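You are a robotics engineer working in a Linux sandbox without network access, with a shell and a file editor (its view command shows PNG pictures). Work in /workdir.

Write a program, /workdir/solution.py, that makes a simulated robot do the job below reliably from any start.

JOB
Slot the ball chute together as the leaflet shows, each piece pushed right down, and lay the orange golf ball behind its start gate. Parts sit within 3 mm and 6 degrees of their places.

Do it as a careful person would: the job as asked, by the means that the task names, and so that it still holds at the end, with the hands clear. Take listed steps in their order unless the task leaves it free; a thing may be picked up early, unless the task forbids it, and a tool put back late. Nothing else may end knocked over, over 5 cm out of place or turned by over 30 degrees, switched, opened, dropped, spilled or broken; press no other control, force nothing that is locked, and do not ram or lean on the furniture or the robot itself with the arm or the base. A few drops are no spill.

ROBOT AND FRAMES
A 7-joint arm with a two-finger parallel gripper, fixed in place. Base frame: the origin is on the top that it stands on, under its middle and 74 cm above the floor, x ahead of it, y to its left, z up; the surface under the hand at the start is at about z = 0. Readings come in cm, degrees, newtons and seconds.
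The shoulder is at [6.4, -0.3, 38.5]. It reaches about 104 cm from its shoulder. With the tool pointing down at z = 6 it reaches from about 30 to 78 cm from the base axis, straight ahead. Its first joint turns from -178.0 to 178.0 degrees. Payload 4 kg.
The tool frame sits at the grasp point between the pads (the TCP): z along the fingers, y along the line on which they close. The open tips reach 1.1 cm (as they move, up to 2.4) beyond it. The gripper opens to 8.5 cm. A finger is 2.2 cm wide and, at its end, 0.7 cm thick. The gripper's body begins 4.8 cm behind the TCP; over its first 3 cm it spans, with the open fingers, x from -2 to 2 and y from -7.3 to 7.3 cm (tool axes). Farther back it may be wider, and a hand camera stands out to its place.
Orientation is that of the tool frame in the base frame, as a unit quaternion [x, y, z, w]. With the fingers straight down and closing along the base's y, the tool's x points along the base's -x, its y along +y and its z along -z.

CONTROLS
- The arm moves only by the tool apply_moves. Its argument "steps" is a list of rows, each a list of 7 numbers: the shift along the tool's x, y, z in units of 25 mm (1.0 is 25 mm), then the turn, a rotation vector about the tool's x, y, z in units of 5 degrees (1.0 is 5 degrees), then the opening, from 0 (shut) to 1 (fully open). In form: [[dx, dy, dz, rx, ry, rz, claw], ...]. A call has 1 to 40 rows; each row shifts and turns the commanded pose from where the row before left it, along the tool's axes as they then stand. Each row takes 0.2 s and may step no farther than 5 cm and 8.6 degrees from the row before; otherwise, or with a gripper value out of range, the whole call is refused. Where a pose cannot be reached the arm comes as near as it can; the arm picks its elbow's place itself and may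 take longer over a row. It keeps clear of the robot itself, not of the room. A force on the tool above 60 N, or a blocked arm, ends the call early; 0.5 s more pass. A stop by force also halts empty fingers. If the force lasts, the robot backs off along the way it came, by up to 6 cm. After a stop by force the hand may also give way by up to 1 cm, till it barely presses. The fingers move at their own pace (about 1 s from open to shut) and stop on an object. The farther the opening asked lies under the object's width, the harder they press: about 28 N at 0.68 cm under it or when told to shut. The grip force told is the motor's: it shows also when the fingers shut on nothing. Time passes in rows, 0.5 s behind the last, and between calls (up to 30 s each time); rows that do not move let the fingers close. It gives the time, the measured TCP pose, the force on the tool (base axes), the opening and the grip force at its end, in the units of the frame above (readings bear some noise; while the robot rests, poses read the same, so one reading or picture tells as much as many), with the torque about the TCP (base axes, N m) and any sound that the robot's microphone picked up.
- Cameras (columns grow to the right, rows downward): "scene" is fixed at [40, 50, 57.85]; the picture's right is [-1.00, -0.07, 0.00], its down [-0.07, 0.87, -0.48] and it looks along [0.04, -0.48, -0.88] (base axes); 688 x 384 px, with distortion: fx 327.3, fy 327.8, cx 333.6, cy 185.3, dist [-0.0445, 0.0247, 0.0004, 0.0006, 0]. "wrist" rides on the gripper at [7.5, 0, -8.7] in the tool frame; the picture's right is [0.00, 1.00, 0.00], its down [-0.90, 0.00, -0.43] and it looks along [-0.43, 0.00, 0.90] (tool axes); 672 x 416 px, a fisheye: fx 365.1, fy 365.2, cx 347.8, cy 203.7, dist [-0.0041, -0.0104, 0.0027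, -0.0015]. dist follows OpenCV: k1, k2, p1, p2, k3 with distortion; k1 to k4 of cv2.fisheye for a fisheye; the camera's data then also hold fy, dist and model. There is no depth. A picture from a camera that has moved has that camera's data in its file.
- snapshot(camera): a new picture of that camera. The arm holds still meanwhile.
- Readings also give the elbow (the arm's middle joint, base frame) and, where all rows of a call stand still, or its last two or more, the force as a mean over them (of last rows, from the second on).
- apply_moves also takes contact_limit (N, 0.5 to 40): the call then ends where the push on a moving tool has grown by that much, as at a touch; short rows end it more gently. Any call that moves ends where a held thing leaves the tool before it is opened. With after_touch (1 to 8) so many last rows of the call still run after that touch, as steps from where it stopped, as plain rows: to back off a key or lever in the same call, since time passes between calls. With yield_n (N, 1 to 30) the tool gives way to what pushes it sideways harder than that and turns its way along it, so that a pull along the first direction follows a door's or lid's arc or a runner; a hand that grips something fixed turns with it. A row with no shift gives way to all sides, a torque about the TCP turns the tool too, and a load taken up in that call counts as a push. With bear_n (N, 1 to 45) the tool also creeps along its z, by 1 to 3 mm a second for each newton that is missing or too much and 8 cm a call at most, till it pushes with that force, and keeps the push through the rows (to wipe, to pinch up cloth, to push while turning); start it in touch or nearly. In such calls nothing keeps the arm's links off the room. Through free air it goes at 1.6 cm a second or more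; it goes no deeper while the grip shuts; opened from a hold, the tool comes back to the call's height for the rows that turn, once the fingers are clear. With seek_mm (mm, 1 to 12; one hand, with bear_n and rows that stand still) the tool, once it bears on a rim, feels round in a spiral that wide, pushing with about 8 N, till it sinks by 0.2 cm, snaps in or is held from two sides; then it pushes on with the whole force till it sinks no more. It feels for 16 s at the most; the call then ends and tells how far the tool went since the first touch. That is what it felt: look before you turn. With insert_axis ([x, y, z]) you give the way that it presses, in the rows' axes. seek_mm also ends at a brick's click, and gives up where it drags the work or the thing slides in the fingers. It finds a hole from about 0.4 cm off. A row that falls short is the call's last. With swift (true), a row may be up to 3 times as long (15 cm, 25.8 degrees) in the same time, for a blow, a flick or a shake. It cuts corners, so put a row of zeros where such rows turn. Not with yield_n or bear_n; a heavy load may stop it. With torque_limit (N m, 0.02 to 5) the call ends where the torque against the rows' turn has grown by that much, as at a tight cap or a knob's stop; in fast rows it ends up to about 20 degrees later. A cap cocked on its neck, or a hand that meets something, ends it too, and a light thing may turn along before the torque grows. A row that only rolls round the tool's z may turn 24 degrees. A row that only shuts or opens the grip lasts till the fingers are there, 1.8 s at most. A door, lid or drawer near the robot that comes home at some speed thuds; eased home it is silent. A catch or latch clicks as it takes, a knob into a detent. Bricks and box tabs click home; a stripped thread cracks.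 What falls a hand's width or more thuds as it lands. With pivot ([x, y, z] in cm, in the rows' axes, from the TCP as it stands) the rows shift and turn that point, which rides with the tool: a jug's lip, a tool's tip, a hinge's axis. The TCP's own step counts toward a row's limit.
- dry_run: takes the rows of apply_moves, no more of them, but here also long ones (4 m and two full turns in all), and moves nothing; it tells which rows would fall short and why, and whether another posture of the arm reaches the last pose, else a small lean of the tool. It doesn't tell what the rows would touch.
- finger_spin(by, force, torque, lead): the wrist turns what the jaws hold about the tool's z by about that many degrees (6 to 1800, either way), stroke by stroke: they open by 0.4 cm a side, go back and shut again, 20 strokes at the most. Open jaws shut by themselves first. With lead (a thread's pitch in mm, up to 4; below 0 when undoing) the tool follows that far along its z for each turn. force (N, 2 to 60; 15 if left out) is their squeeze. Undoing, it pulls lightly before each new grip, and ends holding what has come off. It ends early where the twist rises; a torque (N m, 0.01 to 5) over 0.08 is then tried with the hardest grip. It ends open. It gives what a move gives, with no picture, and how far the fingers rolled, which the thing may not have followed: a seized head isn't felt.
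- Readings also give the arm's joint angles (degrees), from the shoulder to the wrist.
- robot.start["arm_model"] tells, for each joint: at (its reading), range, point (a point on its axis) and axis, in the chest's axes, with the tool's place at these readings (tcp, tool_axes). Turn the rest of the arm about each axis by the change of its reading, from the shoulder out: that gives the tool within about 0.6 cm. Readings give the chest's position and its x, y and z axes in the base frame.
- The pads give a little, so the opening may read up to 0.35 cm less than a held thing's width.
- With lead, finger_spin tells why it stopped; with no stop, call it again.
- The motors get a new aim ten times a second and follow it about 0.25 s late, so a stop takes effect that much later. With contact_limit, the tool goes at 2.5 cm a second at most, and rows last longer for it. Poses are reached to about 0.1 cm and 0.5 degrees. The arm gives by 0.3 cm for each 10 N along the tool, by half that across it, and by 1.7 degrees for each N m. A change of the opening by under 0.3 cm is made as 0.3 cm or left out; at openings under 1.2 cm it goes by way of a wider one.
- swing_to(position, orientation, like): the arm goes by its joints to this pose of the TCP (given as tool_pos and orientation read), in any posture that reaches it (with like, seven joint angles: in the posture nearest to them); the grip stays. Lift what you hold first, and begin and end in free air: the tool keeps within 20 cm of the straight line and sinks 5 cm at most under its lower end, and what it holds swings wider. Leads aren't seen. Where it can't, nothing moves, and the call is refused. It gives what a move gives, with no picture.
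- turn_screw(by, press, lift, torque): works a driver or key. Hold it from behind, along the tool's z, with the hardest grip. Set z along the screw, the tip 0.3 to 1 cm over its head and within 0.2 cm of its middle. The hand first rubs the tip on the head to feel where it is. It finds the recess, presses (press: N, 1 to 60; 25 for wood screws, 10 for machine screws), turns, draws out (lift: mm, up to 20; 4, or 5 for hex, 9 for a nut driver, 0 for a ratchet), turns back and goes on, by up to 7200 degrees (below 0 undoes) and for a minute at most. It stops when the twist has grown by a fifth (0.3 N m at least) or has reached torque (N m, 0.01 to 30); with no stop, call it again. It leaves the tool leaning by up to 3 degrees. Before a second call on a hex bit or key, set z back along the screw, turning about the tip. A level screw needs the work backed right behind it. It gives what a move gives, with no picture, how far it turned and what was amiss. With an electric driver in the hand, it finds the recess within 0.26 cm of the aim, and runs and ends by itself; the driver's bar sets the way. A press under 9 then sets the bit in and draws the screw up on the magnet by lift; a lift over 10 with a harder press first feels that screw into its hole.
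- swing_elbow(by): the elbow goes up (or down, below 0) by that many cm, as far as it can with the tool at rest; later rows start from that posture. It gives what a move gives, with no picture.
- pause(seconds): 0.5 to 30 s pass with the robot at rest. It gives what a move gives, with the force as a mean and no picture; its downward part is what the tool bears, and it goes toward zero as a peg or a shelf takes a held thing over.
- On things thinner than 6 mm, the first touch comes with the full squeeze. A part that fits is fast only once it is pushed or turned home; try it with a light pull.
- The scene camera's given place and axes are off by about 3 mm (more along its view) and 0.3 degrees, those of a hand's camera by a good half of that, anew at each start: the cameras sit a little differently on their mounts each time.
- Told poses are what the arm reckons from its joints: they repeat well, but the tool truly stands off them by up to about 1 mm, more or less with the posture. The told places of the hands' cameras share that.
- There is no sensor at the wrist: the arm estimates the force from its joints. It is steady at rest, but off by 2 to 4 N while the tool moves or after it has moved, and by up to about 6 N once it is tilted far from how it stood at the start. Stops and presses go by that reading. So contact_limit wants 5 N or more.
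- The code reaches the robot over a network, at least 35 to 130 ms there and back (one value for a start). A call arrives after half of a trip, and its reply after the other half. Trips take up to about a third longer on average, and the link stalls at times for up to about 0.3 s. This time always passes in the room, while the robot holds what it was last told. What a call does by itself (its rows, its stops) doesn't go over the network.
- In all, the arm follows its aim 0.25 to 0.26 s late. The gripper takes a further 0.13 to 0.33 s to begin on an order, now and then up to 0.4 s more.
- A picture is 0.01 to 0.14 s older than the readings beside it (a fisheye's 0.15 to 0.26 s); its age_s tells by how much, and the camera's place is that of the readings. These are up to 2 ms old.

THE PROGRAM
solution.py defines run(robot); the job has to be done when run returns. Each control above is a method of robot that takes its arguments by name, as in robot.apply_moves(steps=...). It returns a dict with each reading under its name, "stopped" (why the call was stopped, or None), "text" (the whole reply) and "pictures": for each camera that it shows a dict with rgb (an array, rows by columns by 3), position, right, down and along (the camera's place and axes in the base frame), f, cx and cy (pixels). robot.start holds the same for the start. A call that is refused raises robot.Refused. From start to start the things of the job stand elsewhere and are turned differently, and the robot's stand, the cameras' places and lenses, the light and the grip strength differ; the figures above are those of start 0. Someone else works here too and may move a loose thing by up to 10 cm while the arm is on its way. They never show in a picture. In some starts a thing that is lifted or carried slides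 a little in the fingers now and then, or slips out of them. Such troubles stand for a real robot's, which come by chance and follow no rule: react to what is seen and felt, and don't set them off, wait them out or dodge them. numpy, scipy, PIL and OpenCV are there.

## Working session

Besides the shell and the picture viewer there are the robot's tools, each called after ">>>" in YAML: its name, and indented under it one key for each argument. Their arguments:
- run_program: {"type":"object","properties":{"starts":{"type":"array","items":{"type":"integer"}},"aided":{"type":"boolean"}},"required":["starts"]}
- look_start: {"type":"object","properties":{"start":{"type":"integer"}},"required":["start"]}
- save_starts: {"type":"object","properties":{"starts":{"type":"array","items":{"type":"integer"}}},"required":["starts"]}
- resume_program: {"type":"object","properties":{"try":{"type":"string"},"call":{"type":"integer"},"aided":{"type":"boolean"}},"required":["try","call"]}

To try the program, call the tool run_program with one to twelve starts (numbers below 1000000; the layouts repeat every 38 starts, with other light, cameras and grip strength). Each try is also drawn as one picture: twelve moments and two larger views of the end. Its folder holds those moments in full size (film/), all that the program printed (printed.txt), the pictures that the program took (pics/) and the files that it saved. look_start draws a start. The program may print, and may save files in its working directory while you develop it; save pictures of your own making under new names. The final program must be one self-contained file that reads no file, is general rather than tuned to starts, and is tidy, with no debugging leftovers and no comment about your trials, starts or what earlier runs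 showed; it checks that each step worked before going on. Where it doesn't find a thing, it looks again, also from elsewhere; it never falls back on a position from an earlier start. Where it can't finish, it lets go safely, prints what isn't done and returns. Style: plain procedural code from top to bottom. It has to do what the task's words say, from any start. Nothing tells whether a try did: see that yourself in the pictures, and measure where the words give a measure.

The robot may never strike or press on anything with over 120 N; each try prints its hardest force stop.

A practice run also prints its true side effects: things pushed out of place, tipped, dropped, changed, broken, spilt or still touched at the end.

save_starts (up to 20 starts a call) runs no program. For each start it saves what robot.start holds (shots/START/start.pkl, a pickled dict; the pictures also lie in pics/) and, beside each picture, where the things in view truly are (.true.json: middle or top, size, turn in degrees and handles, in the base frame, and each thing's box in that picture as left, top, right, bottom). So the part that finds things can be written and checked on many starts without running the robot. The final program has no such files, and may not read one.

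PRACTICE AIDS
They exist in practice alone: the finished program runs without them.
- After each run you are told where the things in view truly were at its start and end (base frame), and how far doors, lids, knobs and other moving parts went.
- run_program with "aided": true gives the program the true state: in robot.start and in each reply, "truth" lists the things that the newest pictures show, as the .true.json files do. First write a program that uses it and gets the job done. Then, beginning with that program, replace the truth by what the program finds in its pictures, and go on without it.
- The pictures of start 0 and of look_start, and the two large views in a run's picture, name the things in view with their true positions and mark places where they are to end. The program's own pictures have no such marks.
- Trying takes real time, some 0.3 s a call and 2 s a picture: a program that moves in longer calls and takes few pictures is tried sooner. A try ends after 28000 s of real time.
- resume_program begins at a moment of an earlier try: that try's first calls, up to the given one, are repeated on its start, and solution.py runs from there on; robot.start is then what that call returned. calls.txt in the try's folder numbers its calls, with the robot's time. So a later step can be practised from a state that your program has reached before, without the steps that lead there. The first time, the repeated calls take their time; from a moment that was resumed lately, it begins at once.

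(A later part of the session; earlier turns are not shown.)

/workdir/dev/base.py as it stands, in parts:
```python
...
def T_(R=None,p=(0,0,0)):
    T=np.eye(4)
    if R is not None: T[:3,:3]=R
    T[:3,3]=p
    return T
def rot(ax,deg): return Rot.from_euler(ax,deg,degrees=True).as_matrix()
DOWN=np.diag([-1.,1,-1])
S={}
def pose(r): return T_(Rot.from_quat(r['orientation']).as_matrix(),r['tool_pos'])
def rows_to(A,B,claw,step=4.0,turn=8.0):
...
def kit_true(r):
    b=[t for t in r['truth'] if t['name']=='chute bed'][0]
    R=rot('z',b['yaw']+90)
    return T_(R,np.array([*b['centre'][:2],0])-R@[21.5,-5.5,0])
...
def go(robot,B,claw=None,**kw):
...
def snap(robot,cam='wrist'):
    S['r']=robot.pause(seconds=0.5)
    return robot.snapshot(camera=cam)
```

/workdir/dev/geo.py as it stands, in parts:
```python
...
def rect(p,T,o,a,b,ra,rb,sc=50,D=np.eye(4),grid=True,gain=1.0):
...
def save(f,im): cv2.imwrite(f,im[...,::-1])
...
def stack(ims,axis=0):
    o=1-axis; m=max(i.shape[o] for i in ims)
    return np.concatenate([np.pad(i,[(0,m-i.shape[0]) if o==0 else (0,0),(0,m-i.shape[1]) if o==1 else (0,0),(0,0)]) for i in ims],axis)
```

```bash
cd /workdir; head -26 runs/006_start1/printed.txt; cat > t2.py <<'E'
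import sys; sys.path.insert(0,'dev')
from geo import *
K,V=pickle.load(open('runs/006_start1/views.pkl','rb'))
save('/tmp/a.png',stack([stack([V[4*i+j][0]['rgb'][:384,100:600] for j in range(4)],1) for i in range(4)]))
E
python3 t2.py
```

```text
move err [ 0.04 -0.09 -0.01] [-0.23 -0.11  0.  ] [59.6, 28.8, -2.3, 73.1, 1.1, 77.9, 118.2] [0.6, -0.3, -0.1] 2.99 []
move err [-0.02  0.12  0.05] [ 0.16 -0.24  0.1 ] [64.5, 33.0, 11.7, 79.5, -6.4, 68.2, 67.6] [-0.4, -0.2, 1.9] 2.99 []
move err [-0.01 -0.1   0.03] [ 0.24 -0.14  0.25] [69.7, 40.1, 26.8, 83.7, -19.3, 61.1, 20.8] [-0.1, 0.2, 1.9] 2.99 []
move err [ 0.01 -0.04 -0.02] [ 0.    0.34 -0.23] [72.5, 49.6, 38.6, 85.7, -34.4, 56.7, -24.5] [0.5, 0.1, 1.5] 2.99 []
move err [ 0.04  0.09 -0.03] [-0.11 -0.23 -0.23] [72.1, 49.7, 38.4, 85.4, -34.4, 57.2, -24.2] [-0.4, -0.5, 1.1] 2.99 []
move err [ 0.02 -0.01 -0.02] [0.   0.34 0.23] [72.6, 49.6, 38.7, 85.8, -34.5, 56.7, -24.8] [0.4, 0.2, -0.1] 2.99 []
move err [-0.01 -0.05  0.  ] [ 0.34 -0.34  0.23] [72.0, 49.6, 38.2, 85.7, -34.8, 56.9, -24.3] [1.6, -1.3, -0.3] 2.99 []
move err [-0.02  0.04  0.02] [-0.11 -0.23 -0.34] [72.2, 49.7, 38.3, 85.5, -34.3, 57.1, -24.3] [0.8, -0.1, 0.0] 2.99 []
move err [ 0.02  0.02 -0.06] [0.   0.23 0.11] [72.5, 49.6, 38.5, 85.8, -34.4, 56.7, -24.8] [0.2, -0.6, 0.7] 2.99 []
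move err [ 0.04 -0.02  0.  ] [0.   0.23 0.11] [72.5, 49.7, 38.5, 85.7, -34.4, 56.7, -24.8] [0.1, -0.9, 0.5] 2.99 []
[40.04, 42.02, 17.0] [1.0, -0.001, 0.002, 0.0]
[40.04, 42.02, 17.0] [1.0, -0.001, 0.002, 0.0]
[40.04, 42.02, 17.0] [1.0, -0.001, 0.002, 0.0]
[40.04, 42.02, 17.0] [1.0, -0.001, 0.002, 0.0]
[40.04, 42.02, 17.0] [1.0, -0.001, 0.002, 0.0]
[40.04, 42.02, 17.0] [1.0, -0.001, 0.002, 0.0]
[40.04, 42.02, 17.0] [1.0, -0.001, 0.002, 0.0]
[40.04, 42.02, 17.0] [1.0, -0.001, 0.002, 0.0]
[40.15, 42.02, 16.97] [1.0, -0.001, 0.002, 0.0]
[40.14, 42.01, 16.98] [1.0, -0.001, 0.002, 0.0]
[40.14, 42.02, 16.98] [1.0, -0.001, 0.002, 0.0]
move err [ 0.01 -0.02  0.05] [-0.11  0.11 -0.34] [70.6, 56.0, 34.9, 87.2, -38.5, 49.3, -21.5] [1.3, -1.3, 1.3] 2.99 []
move err [ 0.02 -0.01 -0.05] [ 0.34 -0.46  0.23] [70.0, 55.8, 34.5, 87.1, -38.9, 49.6, -21.4] [0.7, -0.5, 1.5] 2.99 []
move err [-0.04  0.01  0.04] [-0.11  0.11  0.23] [70.7, 55.9, 34.9, 87.4, -38.6, 49.2, -21.9] [0.2, 0.2, 0.3] 2.99 []
grip 0.64 28.8 [0.1, 0.4, 1.0] 26.3
move err [-0.04 -0.03 -0.02] [ 0. -0. -0.] [71.3, 53.0, 36.1, 87.0, -36.4, 52.1, -23.0] [0.4, -1.8, 0.0] 0.64 []
```

View /tmp/a.png

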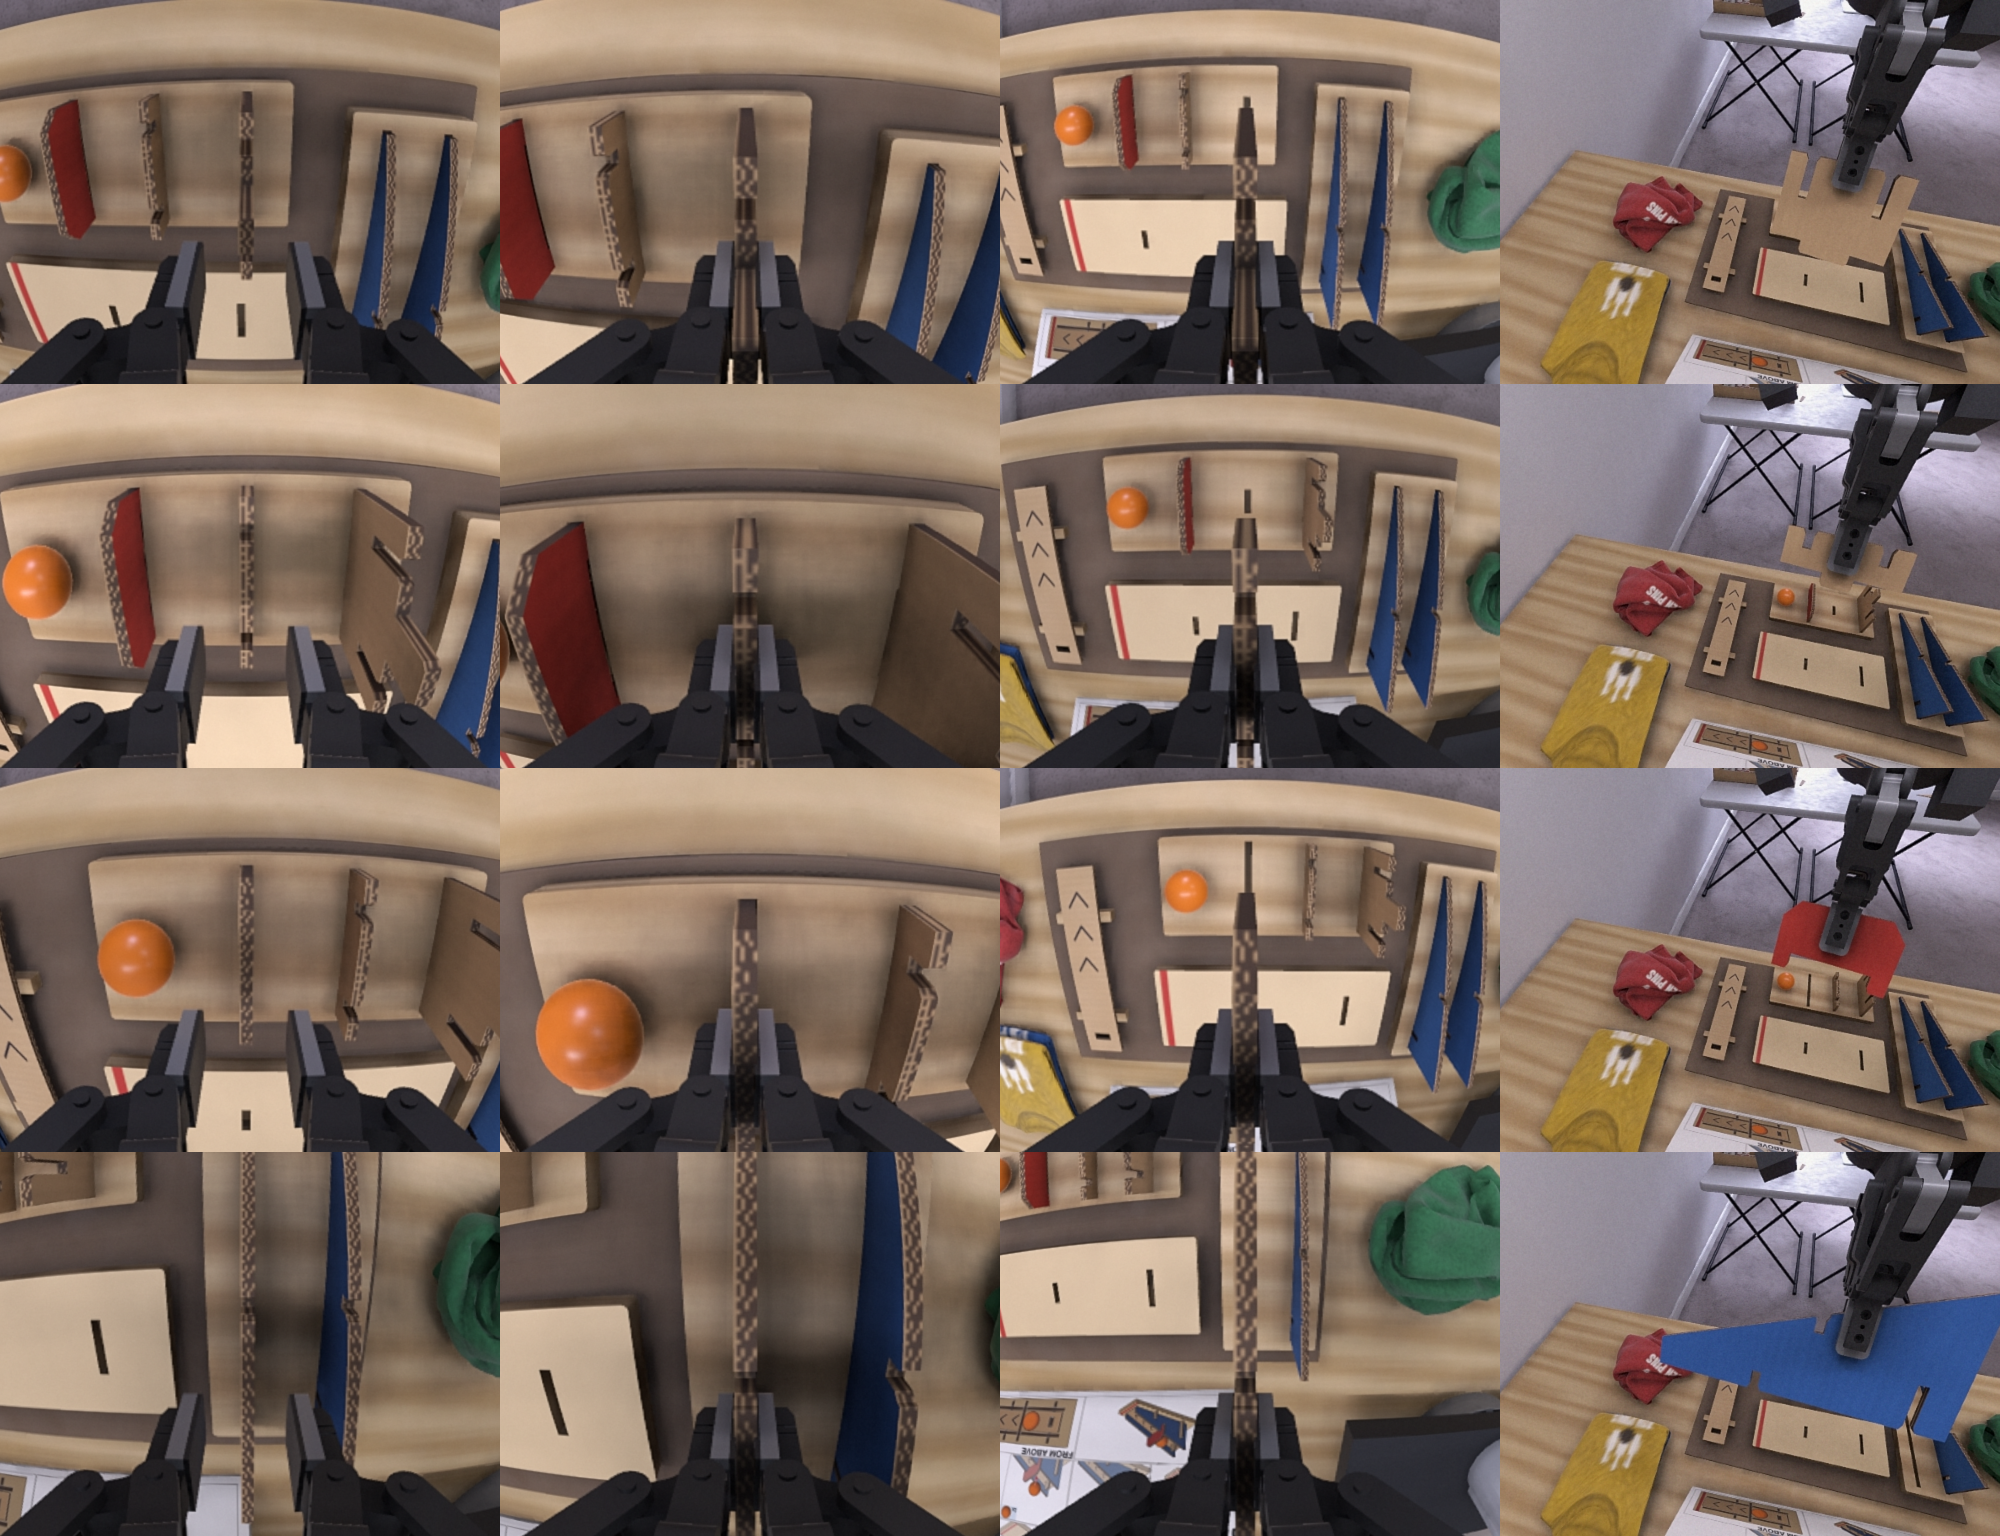

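```bash
cd /workdir; cat > t2.py <<'E'
import sys; sys.path.insert(0,'dev')
from geo import *
K,V=pickle.load(open('runs/006_start1/views.pkl','rb'))
X,Y,Z=np.eye(3)
o=[]
for i,(p,ra,rb) in enumerate([((-8.7,-14.5,0),(-6,6),(0,11)),((-2.7,-14.5,0),(-6,6),(0,7)),((3.3,-14.5,0),(-6,6),(0,8)),((-18.2,0,0),(-18,7),(0,12))]):
    T=V[4*i+3][1]@np.linalg.inv(V[4*i+1][1])@K
    o.append(rect(V[4*i+3][0],T,p,Y,Z,ra,rb,gain=1.3))
save('/tmp/a.png',stack([stack(o[:3],1),o[3]]))
E
python3 t2.py
```

```text
(no output)
```

View /tmp/a.png

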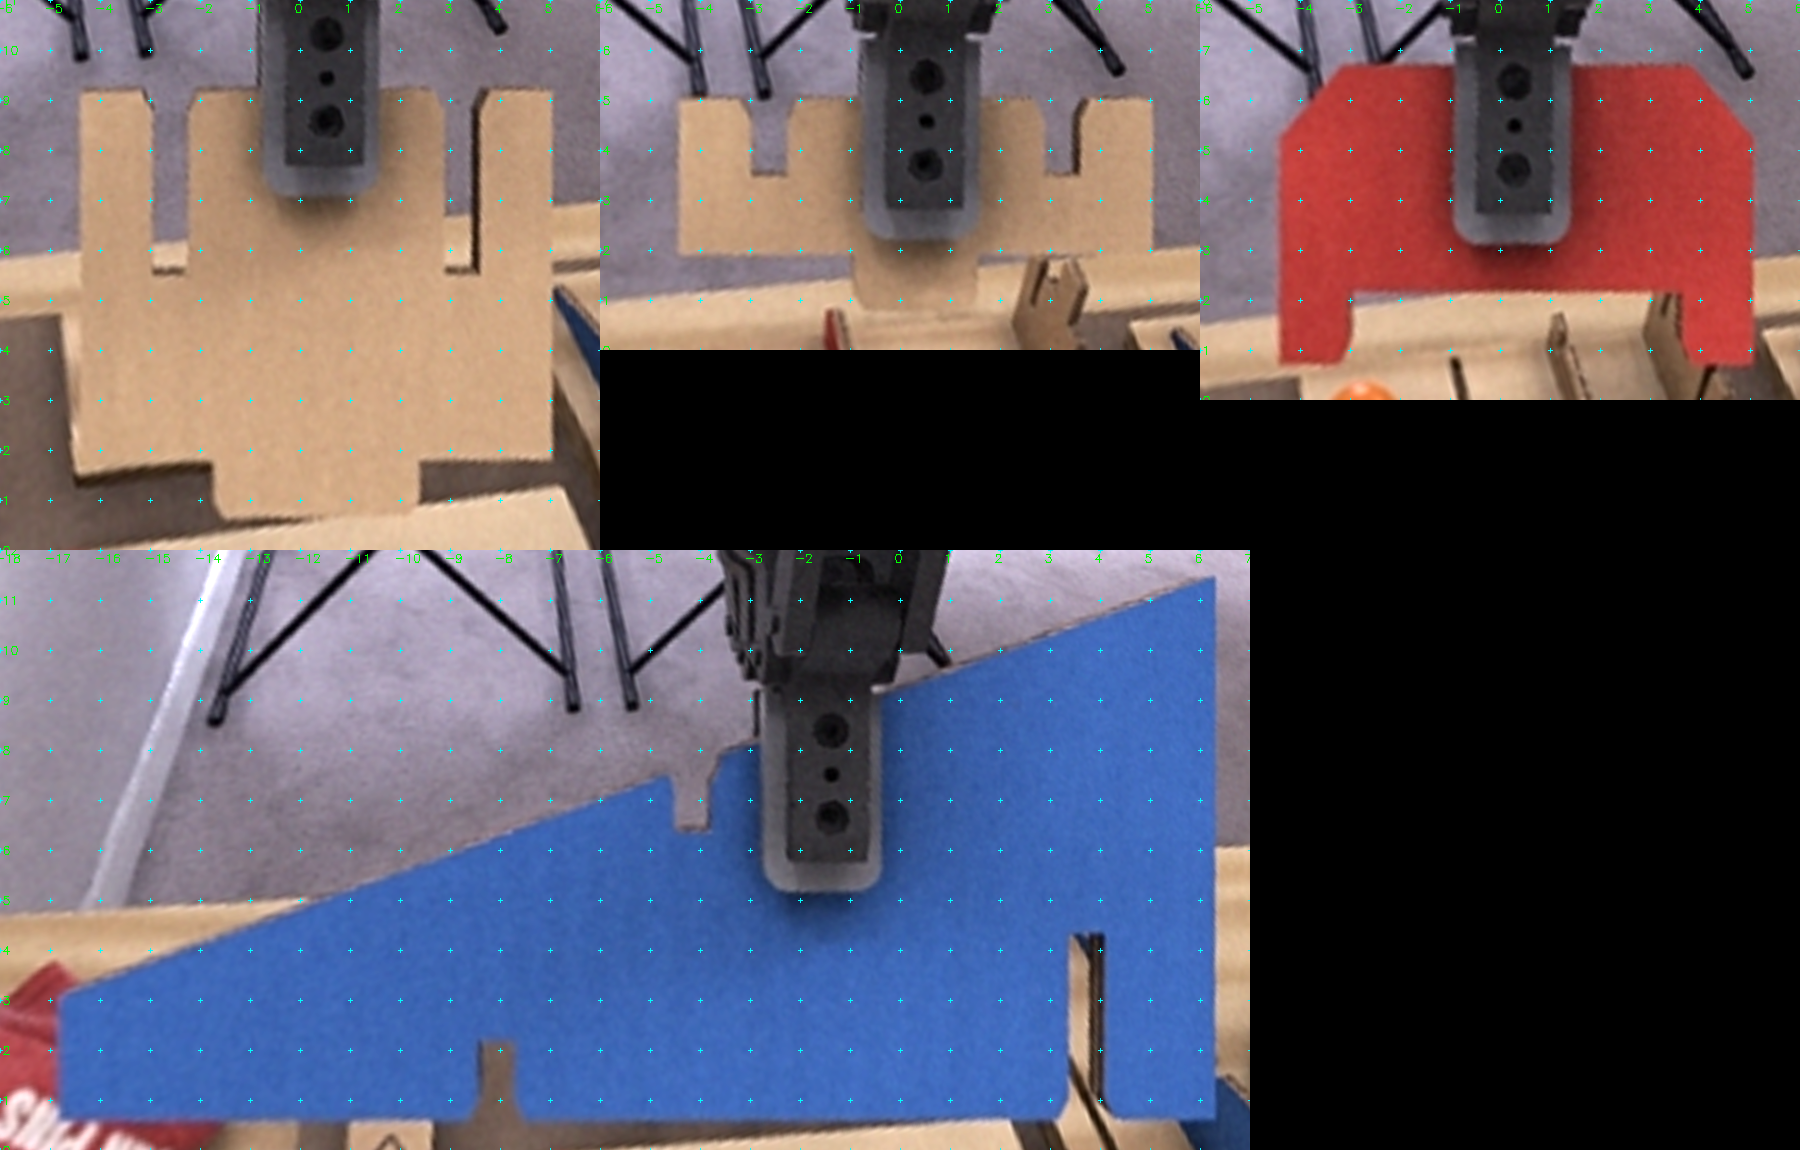

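```bash
cd /workdir; cat > dev/base2.py <<'E'
def move(robot,B,claw=None,step=4.0,turn=8.0,tag='',**kw):
    if claw is not None: S['claw']=claw
    if 'cmd' not in S: S['cmd']=pose(S['r'])
    rows=rows_to(S['cmd'],B,S['claw'],step,turn)
    S['cmd']=B.copy()
    for i in range(0,len(rows),40):
        S['r']=robot.apply_moves(steps=rows[i:i+40],**kw)
        if S['r']['stopped']: print('STOP',S['r']['stopped']); S['cmd']=pose(S['r']); break
    E=np.linalg.inv(B)@pose(S['r'])
    print(tag,'err',E[:3,3].round(2),np.degrees(Rot.from_matrix(E[:3,:3]).as_rotvec()).round(2),S['r']['joint angles'],S['r']['contact_force'])
    return S['r']
def grip(robot,c):
    S['claw']=c
    S['r']=robot.apply_moves(steps=[[0,0,0,0,0,0,c]]*2)
    print('grip',S['r']['opening'],S['r']['gripper_force'],S['r']['contact_force'],S['r']['time'])
np.set_printoptions(suppress=True,floatmode='fixed',precision=2,sign=' ',linewidth=200)
E
cat dev/base.py dev/base2.py > solution.py; cat >> solution.py <<'E'
def run(robot):
    S['r']=robot.start; S['claw']=0.35
    K=kit_true(robot.start)
    A=pose(robot.start); A[2,3]=38; move(robot,A)
    G=rot('z',90)@DOWN
    B=K@T_(G,(0,0,18)); go(robot,B)
    for rep in range(2):
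      for d in [(2,0,0),(-2,0,0),(0,2,0),(0,-2,0),(0,0,-2)]:
        move(robot,B@T_(None,d),tag='   out'); move(robot,B,tag=str(d).ljust(11))
    S['r']=robot.pause(seconds=3); move(robot,B,tag='pause')
    for i in range(1,13): move(robot,B@T_(None,(0,0.02*i,0)),tag='y%.2f'%(0.02*i))
    for i in range(11,-1,-1): move(robot,B@T_(None,(0,0.02*i,0)),tag='y%.2f'%(0.02*i))
    for i in range(1,13): move(robot,B@T_(None,(0,0.0,0.2*i)),tag='z%.2f'%(0.2*i))
    for i in range(1,13): move(robot,B@T_(None,(0,0.02*i,2.4+0.2*i)),tag='zy%.2f'%(0.02*i))
E
```

```text
(no output)
```

>>> run_program:
  starts: [1]
  aided: true

```text
start 1: the program ran to its end; ended at 64 s after 74 calls; force stops 0; side effects: none; picture: runs/007_start1/film.png
truly, at the start (base frame, cm): tall brace middle [40.0, 42.0, 6.8], turned -180.0 degrees; short brace middle [40.0, 48.0, 3.2], turned -180.0 degrees; chute bed middle [31.0, 72.5, 2.3], turned 0.0 degrees; chute side middle [31.0, 27.5, 6.3], turned 0.0 degrees; chute side middle [31.0, 32.5, 6.3], turned 0.0 degrees; start gate middle [40.0, 54.0, 3.9], turned -180.0 degrees; orange golf ball middle [40.0, 60.0, 4.0], turned 90.0 degrees; chute work board middle [31.0, 51.0, 1.3], turned 90.0 degrees; chute base middle [25.5, 51.0, 1.5], turned 90.0 degrees; ball chute leaflet middle [1.9, 53.1, 13.3], turned 92.0 degrees
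truly, at the end (base frame, cm): tall brace middle [40.0, 42.0, 6.8], turned -180.0 degrees; short brace middle [40.0, 48.0, 3.2], turned -180.0 degrees; chute bed middle [31.0, 72.5, 2.3], turned 0.0 degrees; chute side middle [31.0, 27.5, 6.3], turned 0.0 degrees; chute side middle [31.0, 32.5, 6.3], turned 0.0 degrees; start gate middle [40.0, 54.0, 3.9], turned -180.0 degrees; orange golf ball middle [40.0, 60.0, 4.0], turned 90.0 degrees; chute base middle [25.5, 51.0, 1.5], turned 90.0 degrees; chute work board middle [31.0, 51.0, 1.3], turned 90.0 degrees; ball chute leaflet middle [1.9, 53.1, 13.3], turned 92.0 degrees; green long-sleeved shirt middle [31.9, 9.9, 2.6], its own corners (two of the hem, then the upper outer ends) [[36.5, 10.5, 0.3], [37.0, 6.1, 0.1], [29.4, 3.8, 1.6], [24.0, 13.5, 0.4]], the middle of its top edge [28.6, 0.1, 0.2], 17% lying open; folded t-shirt middle [8.8, 90.0, 3.1], turned 91.0 degrees; red t-shirt middle [34.8, 93.0, 2.2], its own corners (two of the hem, then the upper outer ends) [[39.8, 95.4, 0.3], [34.4, 92.4, 0.2], [31.5, 99.2, 0.1], [39.2, 81.5, 0.1]], the middle of its top edge [30.2, 89.5, 0.2], 22% lying open; folded t-shirt middle [8.9, 90.8, 1.0], turned 89.0 degrees
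 -43.8] [-0.1, -0.2, 2.4]
z0.60 err [ 0.06  0.04 -0.02] [ 0.00  0.00 -0.00] [89.6, 49.6, 37.6, 84.1, -33.4, 57.7, -43.7] [1.1, -0.3, 2.1]
z0.80 err [ 0.04  0.00 -0.11] [ 0.00  0.00 -0.00] [89.6, 49.7, 37.5, 84.1, -33.4, 57.6, -43.7] [0.4, -0.3, 2.1]
z1.00 err [ 0.06 -0.02 -0.02] [ 0.00  0.00 -0.00] [89.5, 50.0, 37.4, 84.1, -33.5, 57.3, -43.6] [0.7, -0.9, 0.6]
z1.20 err [-0.03 -0.01  0.00] [ 0.00  0.00 -0.11] [89.6, 50.1, 37.3, 84.4, -33.7, 57.0, -43.6] [1.1, -1.0, 1.6]
z1.40 err [ 0.05 -0.01 -0.10] [ 0.00  0.00 -0.00] [89.4, 50.2, 37.2, 84.3, -33.7, 56.9, -43.5] [1.2, -0.7, 1.1]
z1.60 err [ 0.07  0.00 -0.09] [ 0.00  0.00 -0.00] [89.4, 50.4, 37.1, 84.4, -33.8, 56.6, -43.4] [0.7, -0.5, 1.9]
z1.80 err [ 0.04  0.00 -0.04] [ 0.00  0.00 -0.00] [89.3, 50.6, 36.9, 84.5, -33.9, 56.4, -43.3] [0.8, -0.3, 1.8]
z2.00 err [ 0.05  0.00 -0.03] [ 0.00  0.00 -0.11] [89.3, 50.7, 36.8, 84.6, -34.0, 56.1, -43.2] [0.4, -0.8, 1.7]
z2.20 err [ 0.04  0.01 -0.04] [ 0.00  0.00 -0.11] [89.2, 50.9, 36.7, 84.7, -34.1, 55.8, -43.2] [0.1, 0.1, 1.4]
z2.40 err [ 0.05  0.01 -0.04] [ 0.00  0.00 -0.11] [89.2, 51.1, 36.6, 84.8, -34.2, 55.6, -43.1] [0.0, -0.3, 1.5]
zy0.02 err [ 0.07 -0.03 -0.05] [ 0.00  0.00 -0.11] [89.1, 51.2, 36.5, 84.8, -34.3, 55.4, -43.0] [0.0, 0.3, 2.4]
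zy0.04 err [ 0.02 -0.01 -0.10] [ 0.00  0.00 -0.11] [89.1, 51.3, 36.4, 84.9, -34.4, 55.2, -43.0] [-0.2, -0.2, 2.9]
zy0.06 err [ 0.04  0.09 -0.02] [ 0.00  0.00 -0.11] [89.0, 51.5, 36.3, 85.1, -34.5, 54.8, -42.8] [0.3, -0.3, 1.0]
zy0.08 err [ 0.06  0.00 -0.06] [ 0.00  0.00 -0.00] [88.9, 51.6, 36.2, 85.2, -34.6, 54.6, -42.7] [0.9, -0.9, 1.6]
zy0.10 err [ 0.02  0.02 -0.12] [ 0.00  0.00 -0.00] [88.9, 51.7, 36.1, 85.3, -34.6, 54.4, -42.7] [1.2, -0.6, 2.8]
zy0.12 err [ 0.06  0.00 -0.07] [ 0.00  0.00 -0.00] [88.8, 51.9, 35.9, 85.4, -34.7, 54.1, -42.6] [-0.2, -0.8, 1.9]
zy0.14 err [ 0.06 -0.03 -0.06] [ 0.00  0.00 -0.00] [88.8, 52.1, 35.8, 85.4, -34.9, 53.9, -42.5] [0.4, -0.6, 1.9]
zy0.16 err [ 0.06 -0.04 -0.04] [ 0.00  0.00 -0.11] [88.7, 52.3, 35.7, 85.5, -35.0, 53.6, -42.4] [1.1, -0.5, 2.0]
zy0.18 err [ 0.09  0.05 -0.01] [ 0.00  0.00 -0.00] [88.6, 52.4, 35.5, 85.7, -35.1, 53.3, -42.3] [0.9, 0.0, 2.0]
zy0.20 err [ 0.02  0.03 -0.09] [ 0.00  0.00 -0.00] [88.6, 52.5, 35.4, 85.8, -35.1, 53.1, -42.3] [1.1, -0.3, 1.8]
zy0.22 err [-0.02  0.00 -0.06] [ 0.00  0.00 -0.11] [88.6, 52.7, 35.3, 85.9, -35.2, 52.8, -42.2] [0.7, -0.3, 2.3]
zy0.24 err [-0.02 -0.02 -0.06] [ 0.00  0.00 -0.11] [88.5, 52.8, 35.2, 86.0, -35.3, 52.6, -42.1] [0.9, 0.7, 1.3]
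```

```bash
cd /workdir; head -58 runs/007_start1/printed.txt
```

```text
 err [ 0.03 -0.05 -0.02] [-0.23 -0.11  0.00] [59.6, 28.8, -2.3, 73.0, 1.1, 78.0, 118.2] [0.8, -0.3, -0.1]
 err [-0.03  0.01  0.01] [ 0.00 -0.28  0.10] [70.7, 33.0, 11.3, 78.7, -6.1, 69.0, 61.0] [0.3, -0.5, 1.2]
 err [-0.04  0.01  0.00] [-0.11 -0.21  0.25] [80.8, 39.9, 24.8, 82.1, -17.4, 62.2, 7.0] [0.6, -0.8, 1.8]
 err [ 0.01  0.04 -0.03] [ 0.00  0.00 -0.00] [89.9, 49.2, 38.1, 83.9, -33.2, 58.5, -43.8] [1.1, 0.0, 1.9]
   out err [-0.02  0.03 -0.11] [ 0.11 -0.11 -0.23] [87.4, 49.8, 37.7, 82.1, -33.0, 59.4, -42.4] [-0.6, -0.7, 0.8]
(2, 0, 0)   err [ 0.04  0.02 -0.08] [ 0.11 -0.00 -0.11] [89.7, 49.0, 37.7, 83.9, -32.9, 58.3, -44.0] [1.3, -0.2, 0.1]
   out err [ 0.04  0.04 -0.07] [ 0.11  0.11 -0.11] [92.0, 48.2, 37.6, 85.6, -32.7, 57.3, -45.6] [2.0, -1.0, -0.2]
(-2, 0, 0)  err [-0.07  0.03 -0.09] [ 0.11 -0.11 -0.34] [90.1, 49.2, 38.5, 83.9, -33.6, 58.7, -43.3] [-0.2, 0.4, 0.7]
   out err [-0.02  0.02 -0.04] [ 0.23 -0.11 -0.23] [90.1, 47.2, 38.3, 88.4, -33.4, 56.1, -41.6] [0.9, 0.5, 0.9]
(0, 2, 0)   err [ 0.03 -0.02  0.00] [ 0.00  0.00 -0.23] [89.9, 49.2, 38.1, 83.8, -33.2, 58.6, -43.7] [1.5, -1.1, 0.1]
   out err [ 0.03  0.02 -0.09] [ 0.00  0.00 -0.11] [89.5, 51.1, 37.9, 79.3, -33.1, 60.9, -45.7] [-0.1, -1.0, 0.3]
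(0, -2, 0)  err [ 0.03  0.00  0.00] [ 0.23 -0.11 -0.23] [89.6, 49.0, 37.6, 84.0, -33.0, 58.2, -43.8] [0.0, 1.0, -0.8]
   out err [ 0.01 -0.01 -0.05] [ 0.23 -0.00 -0.23] [90.0, 47.4, 38.3, 82.9, -31.6, 60.6, -44.8] [1.7, -0.9, -0.6]
(0, 0, -2)  err [ 0.06 -0.01 -0.10] [ 0.11 -0.11 -0.11] [89.4, 48.9, 37.3, 83.7, -32.6, 58.4, -44.2] [0.6, 0.2, 1.4]
   out err [ 0.04  0.02 -0.03] [ 0.11 -0.11 -0.23] [87.7, 50.1, 38.4, 82.1, -33.6, 59.6, -41.9] [-0.4, -1.1, 1.2]
(2, 0, 0)   err [ 0.05  0.03 -0.11] [ 0.11 -0.00 -0.23] [90.1, 49.1, 38.4, 84.0, -33.4, 58.5, -43.5] [1.0, 0.1, 0.4]
   out err [ 0.04  0.02 -0.11] [ 0.11  0.11 -0.11] [92.4, 48.4, 38.3, 85.6, -33.3, 57.6, -45.2] [0.4, -0.4, 1.0]
(-2, 0, 0)  err [ 0.04 -0.01 -0.01] [-0.00 -0.11 -0.11] [89.7, 49.2, 37.9, 83.8, -33.1, 58.5, -43.9] [0.3, -1.1, -0.4]
   out err [ 0.01 -0.03 -0.13] [ 0.23 -0.00 -0.00] [89.9, 47.0, 37.8, 88.2, -32.9, 56.1, -42.2] [0.2, 1.0, 0.2]
(0, 2, 0)   err [ 0.03  0.00 -0.03] [ 0.00  0.00 -0.00] [89.6, 49.0, 37.6, 83.8, -32.7, 58.4, -44.3] [0.5, -1.2, 0.3]
   out err [ 0.09  0.00 -0.08] [-0.11  0.00 -0.00] [89.3, 51.0, 37.3, 79.1, -32.6, 60.8, -46.2] [0.9, -1.1, 0.4]
(0, -2, 0)  err [ 0.02  0.04 -0.06] [ 0.11 -0.00 -0.11] [90.1, 49.1, 38.4, 84.0, -33.5, 58.5, -43.5] [0.9, 0.4, 0.7]
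   out err [ 0.06 -0.03 -0.12] [ 0.11  0.11 -0.11] [90.4, 47.5, 39.1, 82.9, -32.2, 60.9, -44.6] [0.5, 0.2, -1.0]
(0, 0, -2)  err [ 0.06  0.06 -0.04] [ 0.00  0.00 -0.00] [89.8, 49.1, 38.0, 83.8, -33.1, 58.6, -43.9] [1.1, -1.1, 1.5]
pause err [ 0.02  0.02 -0.06] [ 0.00  0.00 -0.11] [89.9, 49.1, 38.0, 83.9, -33.1, 58.5, -43.9] [1.6, -0.9, 1.8]
y0.02 err [ 0.02  0.00 -0.06] [ 0.00  0.00 -0.11] [89.9, 49.1, 38.0, 83.9, -33.1, 58.5, -43.9] [1.3, -0.9, 1.7]
y0.04 err [ 0.01 -0.02 -0.06] [ 0.00  0.00 -0.11] [89.9, 49.1, 38.0, 83.9, -33.1, 58.5, -43.9] [1.5, -1.0, 1.7]
y0.06 err [ 0.01 -0.04 -0.06] [ 0.00  0.00 -0.11] [89.9, 49.1, 38.0, 83.9, -33.1, 58.5, -43.9] [1.6, -1.0, 1.7]
y0.08 err [ 0.01 -0.06 -0.06] [ 0.00  0.00 -0.11] [89.9, 49.1, 38.0, 83.9, -33.1, 58.5, -43.9] [1.5, -1.0, 1.8]
y0.10 err [ 0.04  0.03 -0.05] [ 0.00  0.00 -0.00] [89.8, 49.0, 38.0, 84.1, -33.1, 58.4, -43.8] [0.8, -0.1, 2.1]
y0.12 err [ 0.03  0.00 -0.05] [ 0.00  0.00 -0.11] [89.8, 49.0, 38.0, 84.1, -33.1, 58.4, -43.8] [0.6, -0.2, 2.1]
y0.14 err [ 0.04 -0.02 -0.05] [ 0.00  0.00 -0.11] [89.8, 49.0, 38.0, 84.1, -33.1, 58.4, -43.8] [0.9, -0.1, 2.1]
y0.16 err [ 0.04 -0.04 -0.05] [ 0.00  0.00 -0.11] [89.8, 49.0, 38.0, 84.1, -33.1, 58.4, -43.8] [0.6, -0.1, 1.9]
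y0.18 err [ 0.04 -0.06 -0.05] [ 0.00  0.00 -0.00] [89.8, 49.0, 38.0, 84.1, -33.1, 58.4, -43.8] [0.7, -0.2, 2.0]
y0.20 err [ 0.07  0.02 -0.04] [ 0.00  0.00 -0.00] [89.8, 48.9, 38.0, 84.3, -33.1, 58.2, -43.7] [0.4, 0.8, 1.3]
y0.22 err [ 0.07  0.00 -0.05] [ 0.00  0.00 -0.11] [89.8, 48.9, 38.0, 84.3, -33.1, 58.3, -43.7] [0.4, 0.8, 1.4]
y0.24 err [ 0.07 -0.02 -0.04] [ 0.00  0.00 -0.11] [89.8, 48.9, 38.0, 84.3, -33.1, 58.3, -43.7] [0.4, 0.8, 1.4]
y0.22 err [ 0.07  0.00 -0.04] [ 0.00  0.00 -0.11] [89.8, 48.9, 38.0, 84.3, -33.1, 58.3, -43.7] [0.4, 0.8, 1.2]
y0.20 err [ 0.07  0.02 -0.04] [ 0.00  0.00 -0.11] [89.8, 48.9, 38.0, 84.3, -33.1, 58.3, -43.7] [0.4, 0.7, 1.3]
y0.18 err [ 0.07  0.04 -0.04] [ 0.00  0.00 -0.11] [89.8, 48.9, 38.0, 84.3, -33.1, 58.3, -43.7] [0.4, 0.9, 1.4]
y0.16 err [ 0.04 -0.03 -0.05] [ 0.00  0.00 -0.11] [89.8, 49.0, 38.0, 84.1, -33.1, 58.4, -43.8] [-0.1, 0.5, 1.9]
y0.14 err [ 0.04  0.00 -0.04] [ 0.00  0.00 -0.11] [89.8, 49.0, 38.0, 84.1, -33.1, 58.3, -43.8] [-0.1, 0.3, 2.1]
y0.12 err [ 0.04  0.01 -0.04] [ 0.00  0.00 -0.11] [89.8, 49.0, 38.0, 84.1, -33.1, 58.3, -43.8] [-0.1, 0.6, 1.8]
y0.10 err [ 0.04  0.03 -0.04] [ 0.00  0.00 -0.11] [89.8, 49.0, 38.0, 84.1, -33.1, 58.3, -43.8] [0.1, 0.5, 2.0]
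y0.08 err [ 0.04  0.05 -0.04] [ 0.00  0.00 -0.11] [89.8, 49.0, 38.0, 84.1, -33.1, 58.3, -43.8] [-0.1, 0.6, 1.9]
y0.06 err [ 0.00  0.00 -0.05] [ 0.00  0.00 -0.11] [89.8, 49.1, 38.0, 83.9, -33.1, 58.4, -43.9] [0.0, 0.1, 1.0]
y0.04 err [ 0.01  0.03 -0.07] [ 0.00  0.00 -0.00] [89.8, 49.1, 38.0, 84.0, -33.1, 58.4, -43.9] [0.1, 0.2, 1.1]
y0.02 err [ 0.01  0.05 -0.07] [ 0.00  0.00 -0.11] [89.8, 49.1, 38.0, 84.0, -33.1, 58.4, -43.9] [0.1, 0.2, 1.3]
y0.00 err [ 0.01 -0.05 -0.07] [ 0.00  0.00 -0.11] [89.8, 49.1, 38.0, 83.8, -33.1, 58.5, -44.0] [-0.3, -0.3, 1.2]
z0.20 err [ 0.06  0.03 -0.06] [ 0.00  0.00 -0.00] [89.8, 49.3, 37.8, 83.9, -33.2, 58.2, -43.9] [0.1, -0.8, 1.7]
z0.40 err [ 0.04  0.03 -0.05] [ 0.00  0.00 -0.00] [89.7, 49.4, 37.7, 84.0, -33.3, 58.0, -43.8] [-0.1, -0.2, 2.4]
z0.60 err [ 0.06  0.04 -0.02] [ 0.00  0.00 -0.00] [89.6, 49.6, 37.6, 84.1, -33.4, 57.7, -43.7] [1.1, -0.3, 2.1]
z0.80 err [ 0.04  0.00 -0.11] [ 0.00  0.00 -0.00] [89.6, 49.7, 37.5, 84.1, -33.4, 57.6, -43.7] [0.4, -0.3, 2.1]
z1.00 err [ 0.06 -0.02 -0.02] [ 0.00  0.00 -0.00] [89.5, 50.0, 37.4, 84.1, -33.5, 57.3, -43.6] [0.7, -0.9, 0.6]
z1.20 err [-0.03 -0.01  0.00] [ 0.00  0.00 -0.11] [89.6, 50.1, 37.3, 84.4, -33.7, 57.0, -43.6] [1.1, -1.0, 1.6]
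z1.40 err [ 0.05 -0.01 -0.10] [ 0.00  0.00 -0.00] [89.4, 50.2, 37.2, 84.3, -33.7, 56.9, -43.5] [1.2, -0.7, 1.1]
z1.60 err [ 0.07  0.00 -0.09] [ 0.00  0.00 -0.00] [89.4, 50.4, 37.1, 84.4, -33.8, 56.6, -43.4] [0.7, -0.5, 1.9]
z1.80 err [ 0.04  0.00 -0.04] [ 0.00  0.00 -0.00] [89.3, 50.6, 36.9, 84.5, -33.9, 56.4, -43.3] [0.8, -0.3, 1.8]
```

```bash
cd /workdir; cat > dev/base3.py <<'E'
def up(T,h):
    T=T.copy(); T[2,3]+=h; return T
def settle(robot,B,n=4):
    C=B.copy()
    for i in range(n):
        move(robot,C,step=1,tag='  settle')
        e=B[:3,3]-pose(S['r'])[:3,3]
        if np.hypot(*e[:2])<0.03: break
        C[:2,3]+=0.7*e[:2]
def truth(robot,K,name):
    r=robot.snapshot(camera='scene')
    for t in r['truth']:
        if t['name'] in (name,'chute base'): print('   TRUE',t['name'],(np.linalg.inv(K)@[*t['centre'],1])[:3],t['yaw'],t['tilt'],t['foot_top_z'])
def pick(robot,P,op=0.35,cl=0):
    go(robot,up(P,10),op); move(robot,up(P,1),step=2); settle(robot,P); grip(robot,cl)
    Q=pose(S['r']); move(robot,up(S['cmd'],3),step=0.5); move(robot,up(P,24-P[2,3])); return Q
def lower(robot,P,hs):
    for h in hs:
        move(robot,up(P,h),step=0.3,tag='h%.2f'%h)
        if 'sound' in S['r']['text']: print(S['r']['text'])
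        if S['r']['contact_force'][2]>30: break
E
cat dev/base.py dev/base2.py dev/base3.py > solution.py; cat >> solution.py <<'E'
def run(robot):
    S['r']=robot.start; S['claw']=0.35
    K=kit_true(robot.start)
    A=pose(robot.start); A[2,3]=38; move(robot,A)
    G=rot('z',90)@DOWN; inv=np.linalg.inv
    C=K@T_(None,(0,0,2.4))
    jobs=[('tall brace',K@T_(None,(-9,-14.5,2.2)),T_(G,(0,0,7.8)),C@T_(None,(-8.5,0,0)),[1.3,1.0,.8,.6,.4,.2,0,-.2,-.4]),
     ('short brace',K@T_(None,(-3,-14.5,2.2)),T_(G,(0,0,3.1)),C@T_(None,(3,0,0)),[1.3,1.0,.8,.6,.4,.2,0,-.2,-.4]),
     ('chute bed',K@T_(rot('z',-90),(21.5,-5.5+9.45,2.3)),T_(rot('z',180)@DOWN,(6,0,1.0)),C@T_(rot('y',20),(-8.5,0,7.65)),[3.8,3.3,3,2.7,2.4,2,1,.5,.2,0,-.1]),
     ('chute side',K@T_(rot('z',-90),(-18.5,5.75,1.0)),T_(rot('y',20),(7.5,0,10.59-.364*7.5))@T_(rot('z',180)@DOWN,(0,0,1.1)),C@T_(None,(-11,2.845,0)),[7.5,7,6.5,5,4,3.6,3.2,2.8,2,1.5,1.2,.9,.6,.3,0,-.2,-.4]),
     ('chute side',K@T_(rot('z',-90),(-23.5,5.75,1.0)),T_(rot('y',20),(7.5,0,10.59-.364*7.5))@T_(rot('z',180)@DOWN,(0,0,1.1)),C@T_(None,(-11,-2.845,0)),[7.5,7,6.5,5,4,3.6,3.2,2.8,2,1.5,1.2,.9,.6,.3,0,-.2,-.4]),
     ('start gate',K@T_(None,(3,-14.5,1.0)),T_(G,(0,0,5.0)),C@T_(None,(-.8,0,4.2)),[3.2,2.8,2.4,2,1.6,1.3,1.0,.8,.6,.4,.2,0,-.2,-.4])]
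    for name,src,g,dst,hs in jobs:
        print('=====',name)
        bed='bed' in name
        Q=pick(robot,src@g,0.8 if bed else 0.3,0.485 if bed else 0)
        P=dst@inv(src)@Q
        go(robot,up(P,24-P[2,3])); move(robot,up(P,hs[0]+1)); snap(robot); settle(robot,up(P,hs[0]))
        P[:2,3]=S['cmd'][:2,3]
        lower(robot,P,hs[1:])
        move(robot,up(S['cmd'],pose(S['r'])[2,3]-S['cmd'][2,3]))
        grip(robot,0.7 if bed else 0.2); move(robot,up(P,24-P[2,3])); snap(robot); truth(robot,K,name)
    Q=pick(robot,K@T_(rot('z',180)@DOWN,(9,-14.5,4.05+1.4)),0.8,0.45)
    P=C@T_(rot('z',180)@DOWN,(-3.5,0,8.42+1.4+0.7))
    go(robot,up(P,24-P[2,3])); lower(robot,P,[2,1,.5,.2,0]); grip(robot,0.7);move(robot,up(P,12)); snap(robot); truth(robot,K,'orange golf ball')
E
```

```text
(no output)
```

>>> run_program:
  starts: [16]
  aided: true

```text
start 16: the program ran to its end; ended at 237 s after 217 calls; force stops 0; side effects: none; picture: runs/008_start16/film.png
truly, at the start (base frame, cm): tall brace middle [40.0, 32.0, 6.8], turned -180.0 degrees; short brace middle [40.0, 38.0, 3.2], turned -180.0 degrees; chute bed middle [31.0, 62.5, 2.3], turned 0.0 degrees; chute side middle [31.0, 17.5, 6.3], turned 0.0 degrees; chute side middle [31.0, 22.5, 6.3], turned 0.0 degrees; start gate middle [40.0, 44.0, 3.9], turned -180.0 degrees; orange golf ball middle [40.0, 50.0, 4.0], turned 90.0 degrees; chute work board middle [31.0, 41.0, 1.3], turned 90.0 degrees; chute base middle [25.5, 41.0, 1.5], turned 90.0 degrees
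truly, at the end (base frame, cm): tall brace middle [25.5, 32.5, 7.0], turned -180.0 degrees; short brace middle [25.4, 44.0, 3.3], turned -180.0 degrees; chute bed middle [25.3, 41.5, 6.8], turned 90.0 degrees; chute side middle [28.3, 41.3, 7.7], turned 90.0 degrees; chute side middle [22.6, 41.3, 7.7], turned 90.0 degrees; start gate middle [25.4, 40.4, 9.5], turned -180.0 degrees; orange golf ball middle [25.6, 38.0, 10.6], turned 90.0 degrees; chute base middle [25.5, 41.0, 1.5], turned 90.0 degrees; chute work board middle [31.0, 41.0, 1.3], turned 90.0 degrees; ball chute leaflet middle [3.9, 45.5, 13.3], turned 93.0 degrees; green long-sleeved shirt middle [31.9, -0.1, 2.6], its own corners (two of the hem, then the upper outer ends) [[36.5, 0.5, 0.3], [37.0, -3.9, 0.1], [29.4, -6.2, 1.6], [24.0, 3.5, 0.4]], the middle of its top edge [28.6, -9.9, 0.2], 17% lying open
0.00  0.11 -0.00] [80.5, 43.3, 25.0, 106.8, -29.4, 36.5, -37.3] [-0.5, 1.4, 1.3]
h0.40 err [ 0.07 -0.06 -0.13] [-0.00  0.11 -0.00] [80.4, 43.6, 24.8, 106.8, -29.6, 36.2, -37.1] [0.0, 3.0, 0.0]
h0.20 err [ 0.09 -0.06 -0.13] [-0.00  0.11 -0.00] [80.3, 43.8, 24.6, 106.8, -29.7, 35.9, -37.0] [-0.3, 3.0, 0.1]
h0.00 err [ 0.06 -0.02 -0.10] [-0.00  0.11 -0.00] [80.2, 44.0, 24.4, 106.9, -29.9, 35.6, -36.9] [1.4, 2.7, 0.0]
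h-0.20 err [ 0.06 -0.05 -0.20] [-0.00  0.11 -0.00] [80.1, 44.1, 24.3, 106.9, -30.0, 35.5, -36.8] [0.4, 0.7, 1.1]
h-0.40 err [ 0.09 -0.06 -0.39] [ 0.00  0.00  0.00] [80.0, 44.2, 24.3, 106.8, -29.9, 35.6, -36.8] [-0.1, -0.6, 7.1]
 err [ 0.10 -0.08 -0.09] [-0.00  0.11 -0.00] [80.1, 44.0, 24.4, 106.8, -29.8, 35.6, -36.9] [-1.3, 1.3, 0.5]
grip 1.67 0.1 [0.6, 2.8, 0.4] 207.4
 err [ 0.09 -0.03 -0.19] [ 0.23  0.00 -0.00] [85.8, 31.6, 32.8, 101.3, -21.3, 53.4, -43.8] [-0.1, 0.1, -0.9]
   TRUE start gate [-0.70  0.10  9.50] -180.0 0 [6.6, 12.4]
   TRUE chute base [-0.00 -0.00  1.50] 90.0 0 [0.6, 2.4]
 err [ 0.06  0.05 -0.02] [ 0.00  0.16 -0.16] [58.6, 53.8, 6.1, 68.8, -5.9, 57.6, 38.4] [-0.6, 3.6, 0.3]
 err [ 0.08  0.01 -0.08] [ 0.00  0.00 -0.08] [58.6, 61.7, 6.0, 70.2, -7.1, 48.5, 39.1] [0.6, 2.8, -0.2]
  settle err [ 0.02  0.02 -0.14] [ 0.00  0.16 -0.08] [58.5, 62.6, 5.9, 70.2, -7.1, 47.5, 39.1] [-0.1, 3.5, 1.2]
grip 4.24 9.9 [-0.1, 4.1, 1.5] 217.8
 err [ 0.10  0.05 -0.07] [ 0.00  0.16 -0.08] [58.5, 59.8, 5.8, 70.2, -6.6, 50.2, 38.8] [-0.1, 2.5, -2.2]
 err [-0.02  0.07 -0.13] [ 0.00  0.00 -0.08] [59.0, 47.9, 7.3, 63.9, -5.8, 68.5, 38.2] [0.0, 2.0, -1.2]
 err [ 0.02  0.12 -0.20] [-0.16  0.16 -0.16] [66.3, 26.4, 5.6, 105.5, -3.3, 47.9, 31.1] [-0.3, 1.7, 1.0]
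h2.00 err [ 0.04  0.10 -0.23] [ 0.00  0.16 -0.16] [65.6, 36.4, 4.9, 110.3, -5.4, 33.5, 32.9] [0.3, 2.5, -1.9]
h1.00 err [ 0.07  0.10 -0.22] [ 0.00  0.16 -0.16] [65.5, 37.6, 4.7, 110.6, -5.5, 31.9, 33.0] [0.3, 2.6, 0.5]
h0.50 err [ 0.02  0.08 -0.18] [ 0.00  0.16 -0.16] [65.4, 38.3, 4.5, 110.8, -5.5, 31.1, 33.0] [0.4, 2.7, 0.6]
h0.20 err [ 0.06  0.08 -0.22] [ 0.00  0.16 -0.16] [65.3, 38.6, 4.5, 110.9, -5.5, 30.7, 33.0] [2.1, 2.1, -1.2]
h0.00 err [ 0.09  0.08 -0.18] [ 0.00  0.16 -0.16] [65.3, 38.9, 4.4, 110.9, -5.5, 30.3, 33.0] [-0.6, 1.5, -0.7]
grip 5.91 0.0 [-0.9, 2.0, 0.0] 234.7
 err [ 0.05  0.06 -0.26] [-0.08  0.24 -0.16] [67.1, 25.6, 6.8, 104.7, -3.9, 49.7, 31.6] [-0.1, 1.8, 0.0]
   TRUE orange golf ball [-3.00 -0.10 10.60] 90.0 13 [8.1, 13.2]
   TRUE chute base [-0.00 -0.00  1.50] 90.0 0 [0.6, 2.4]
```

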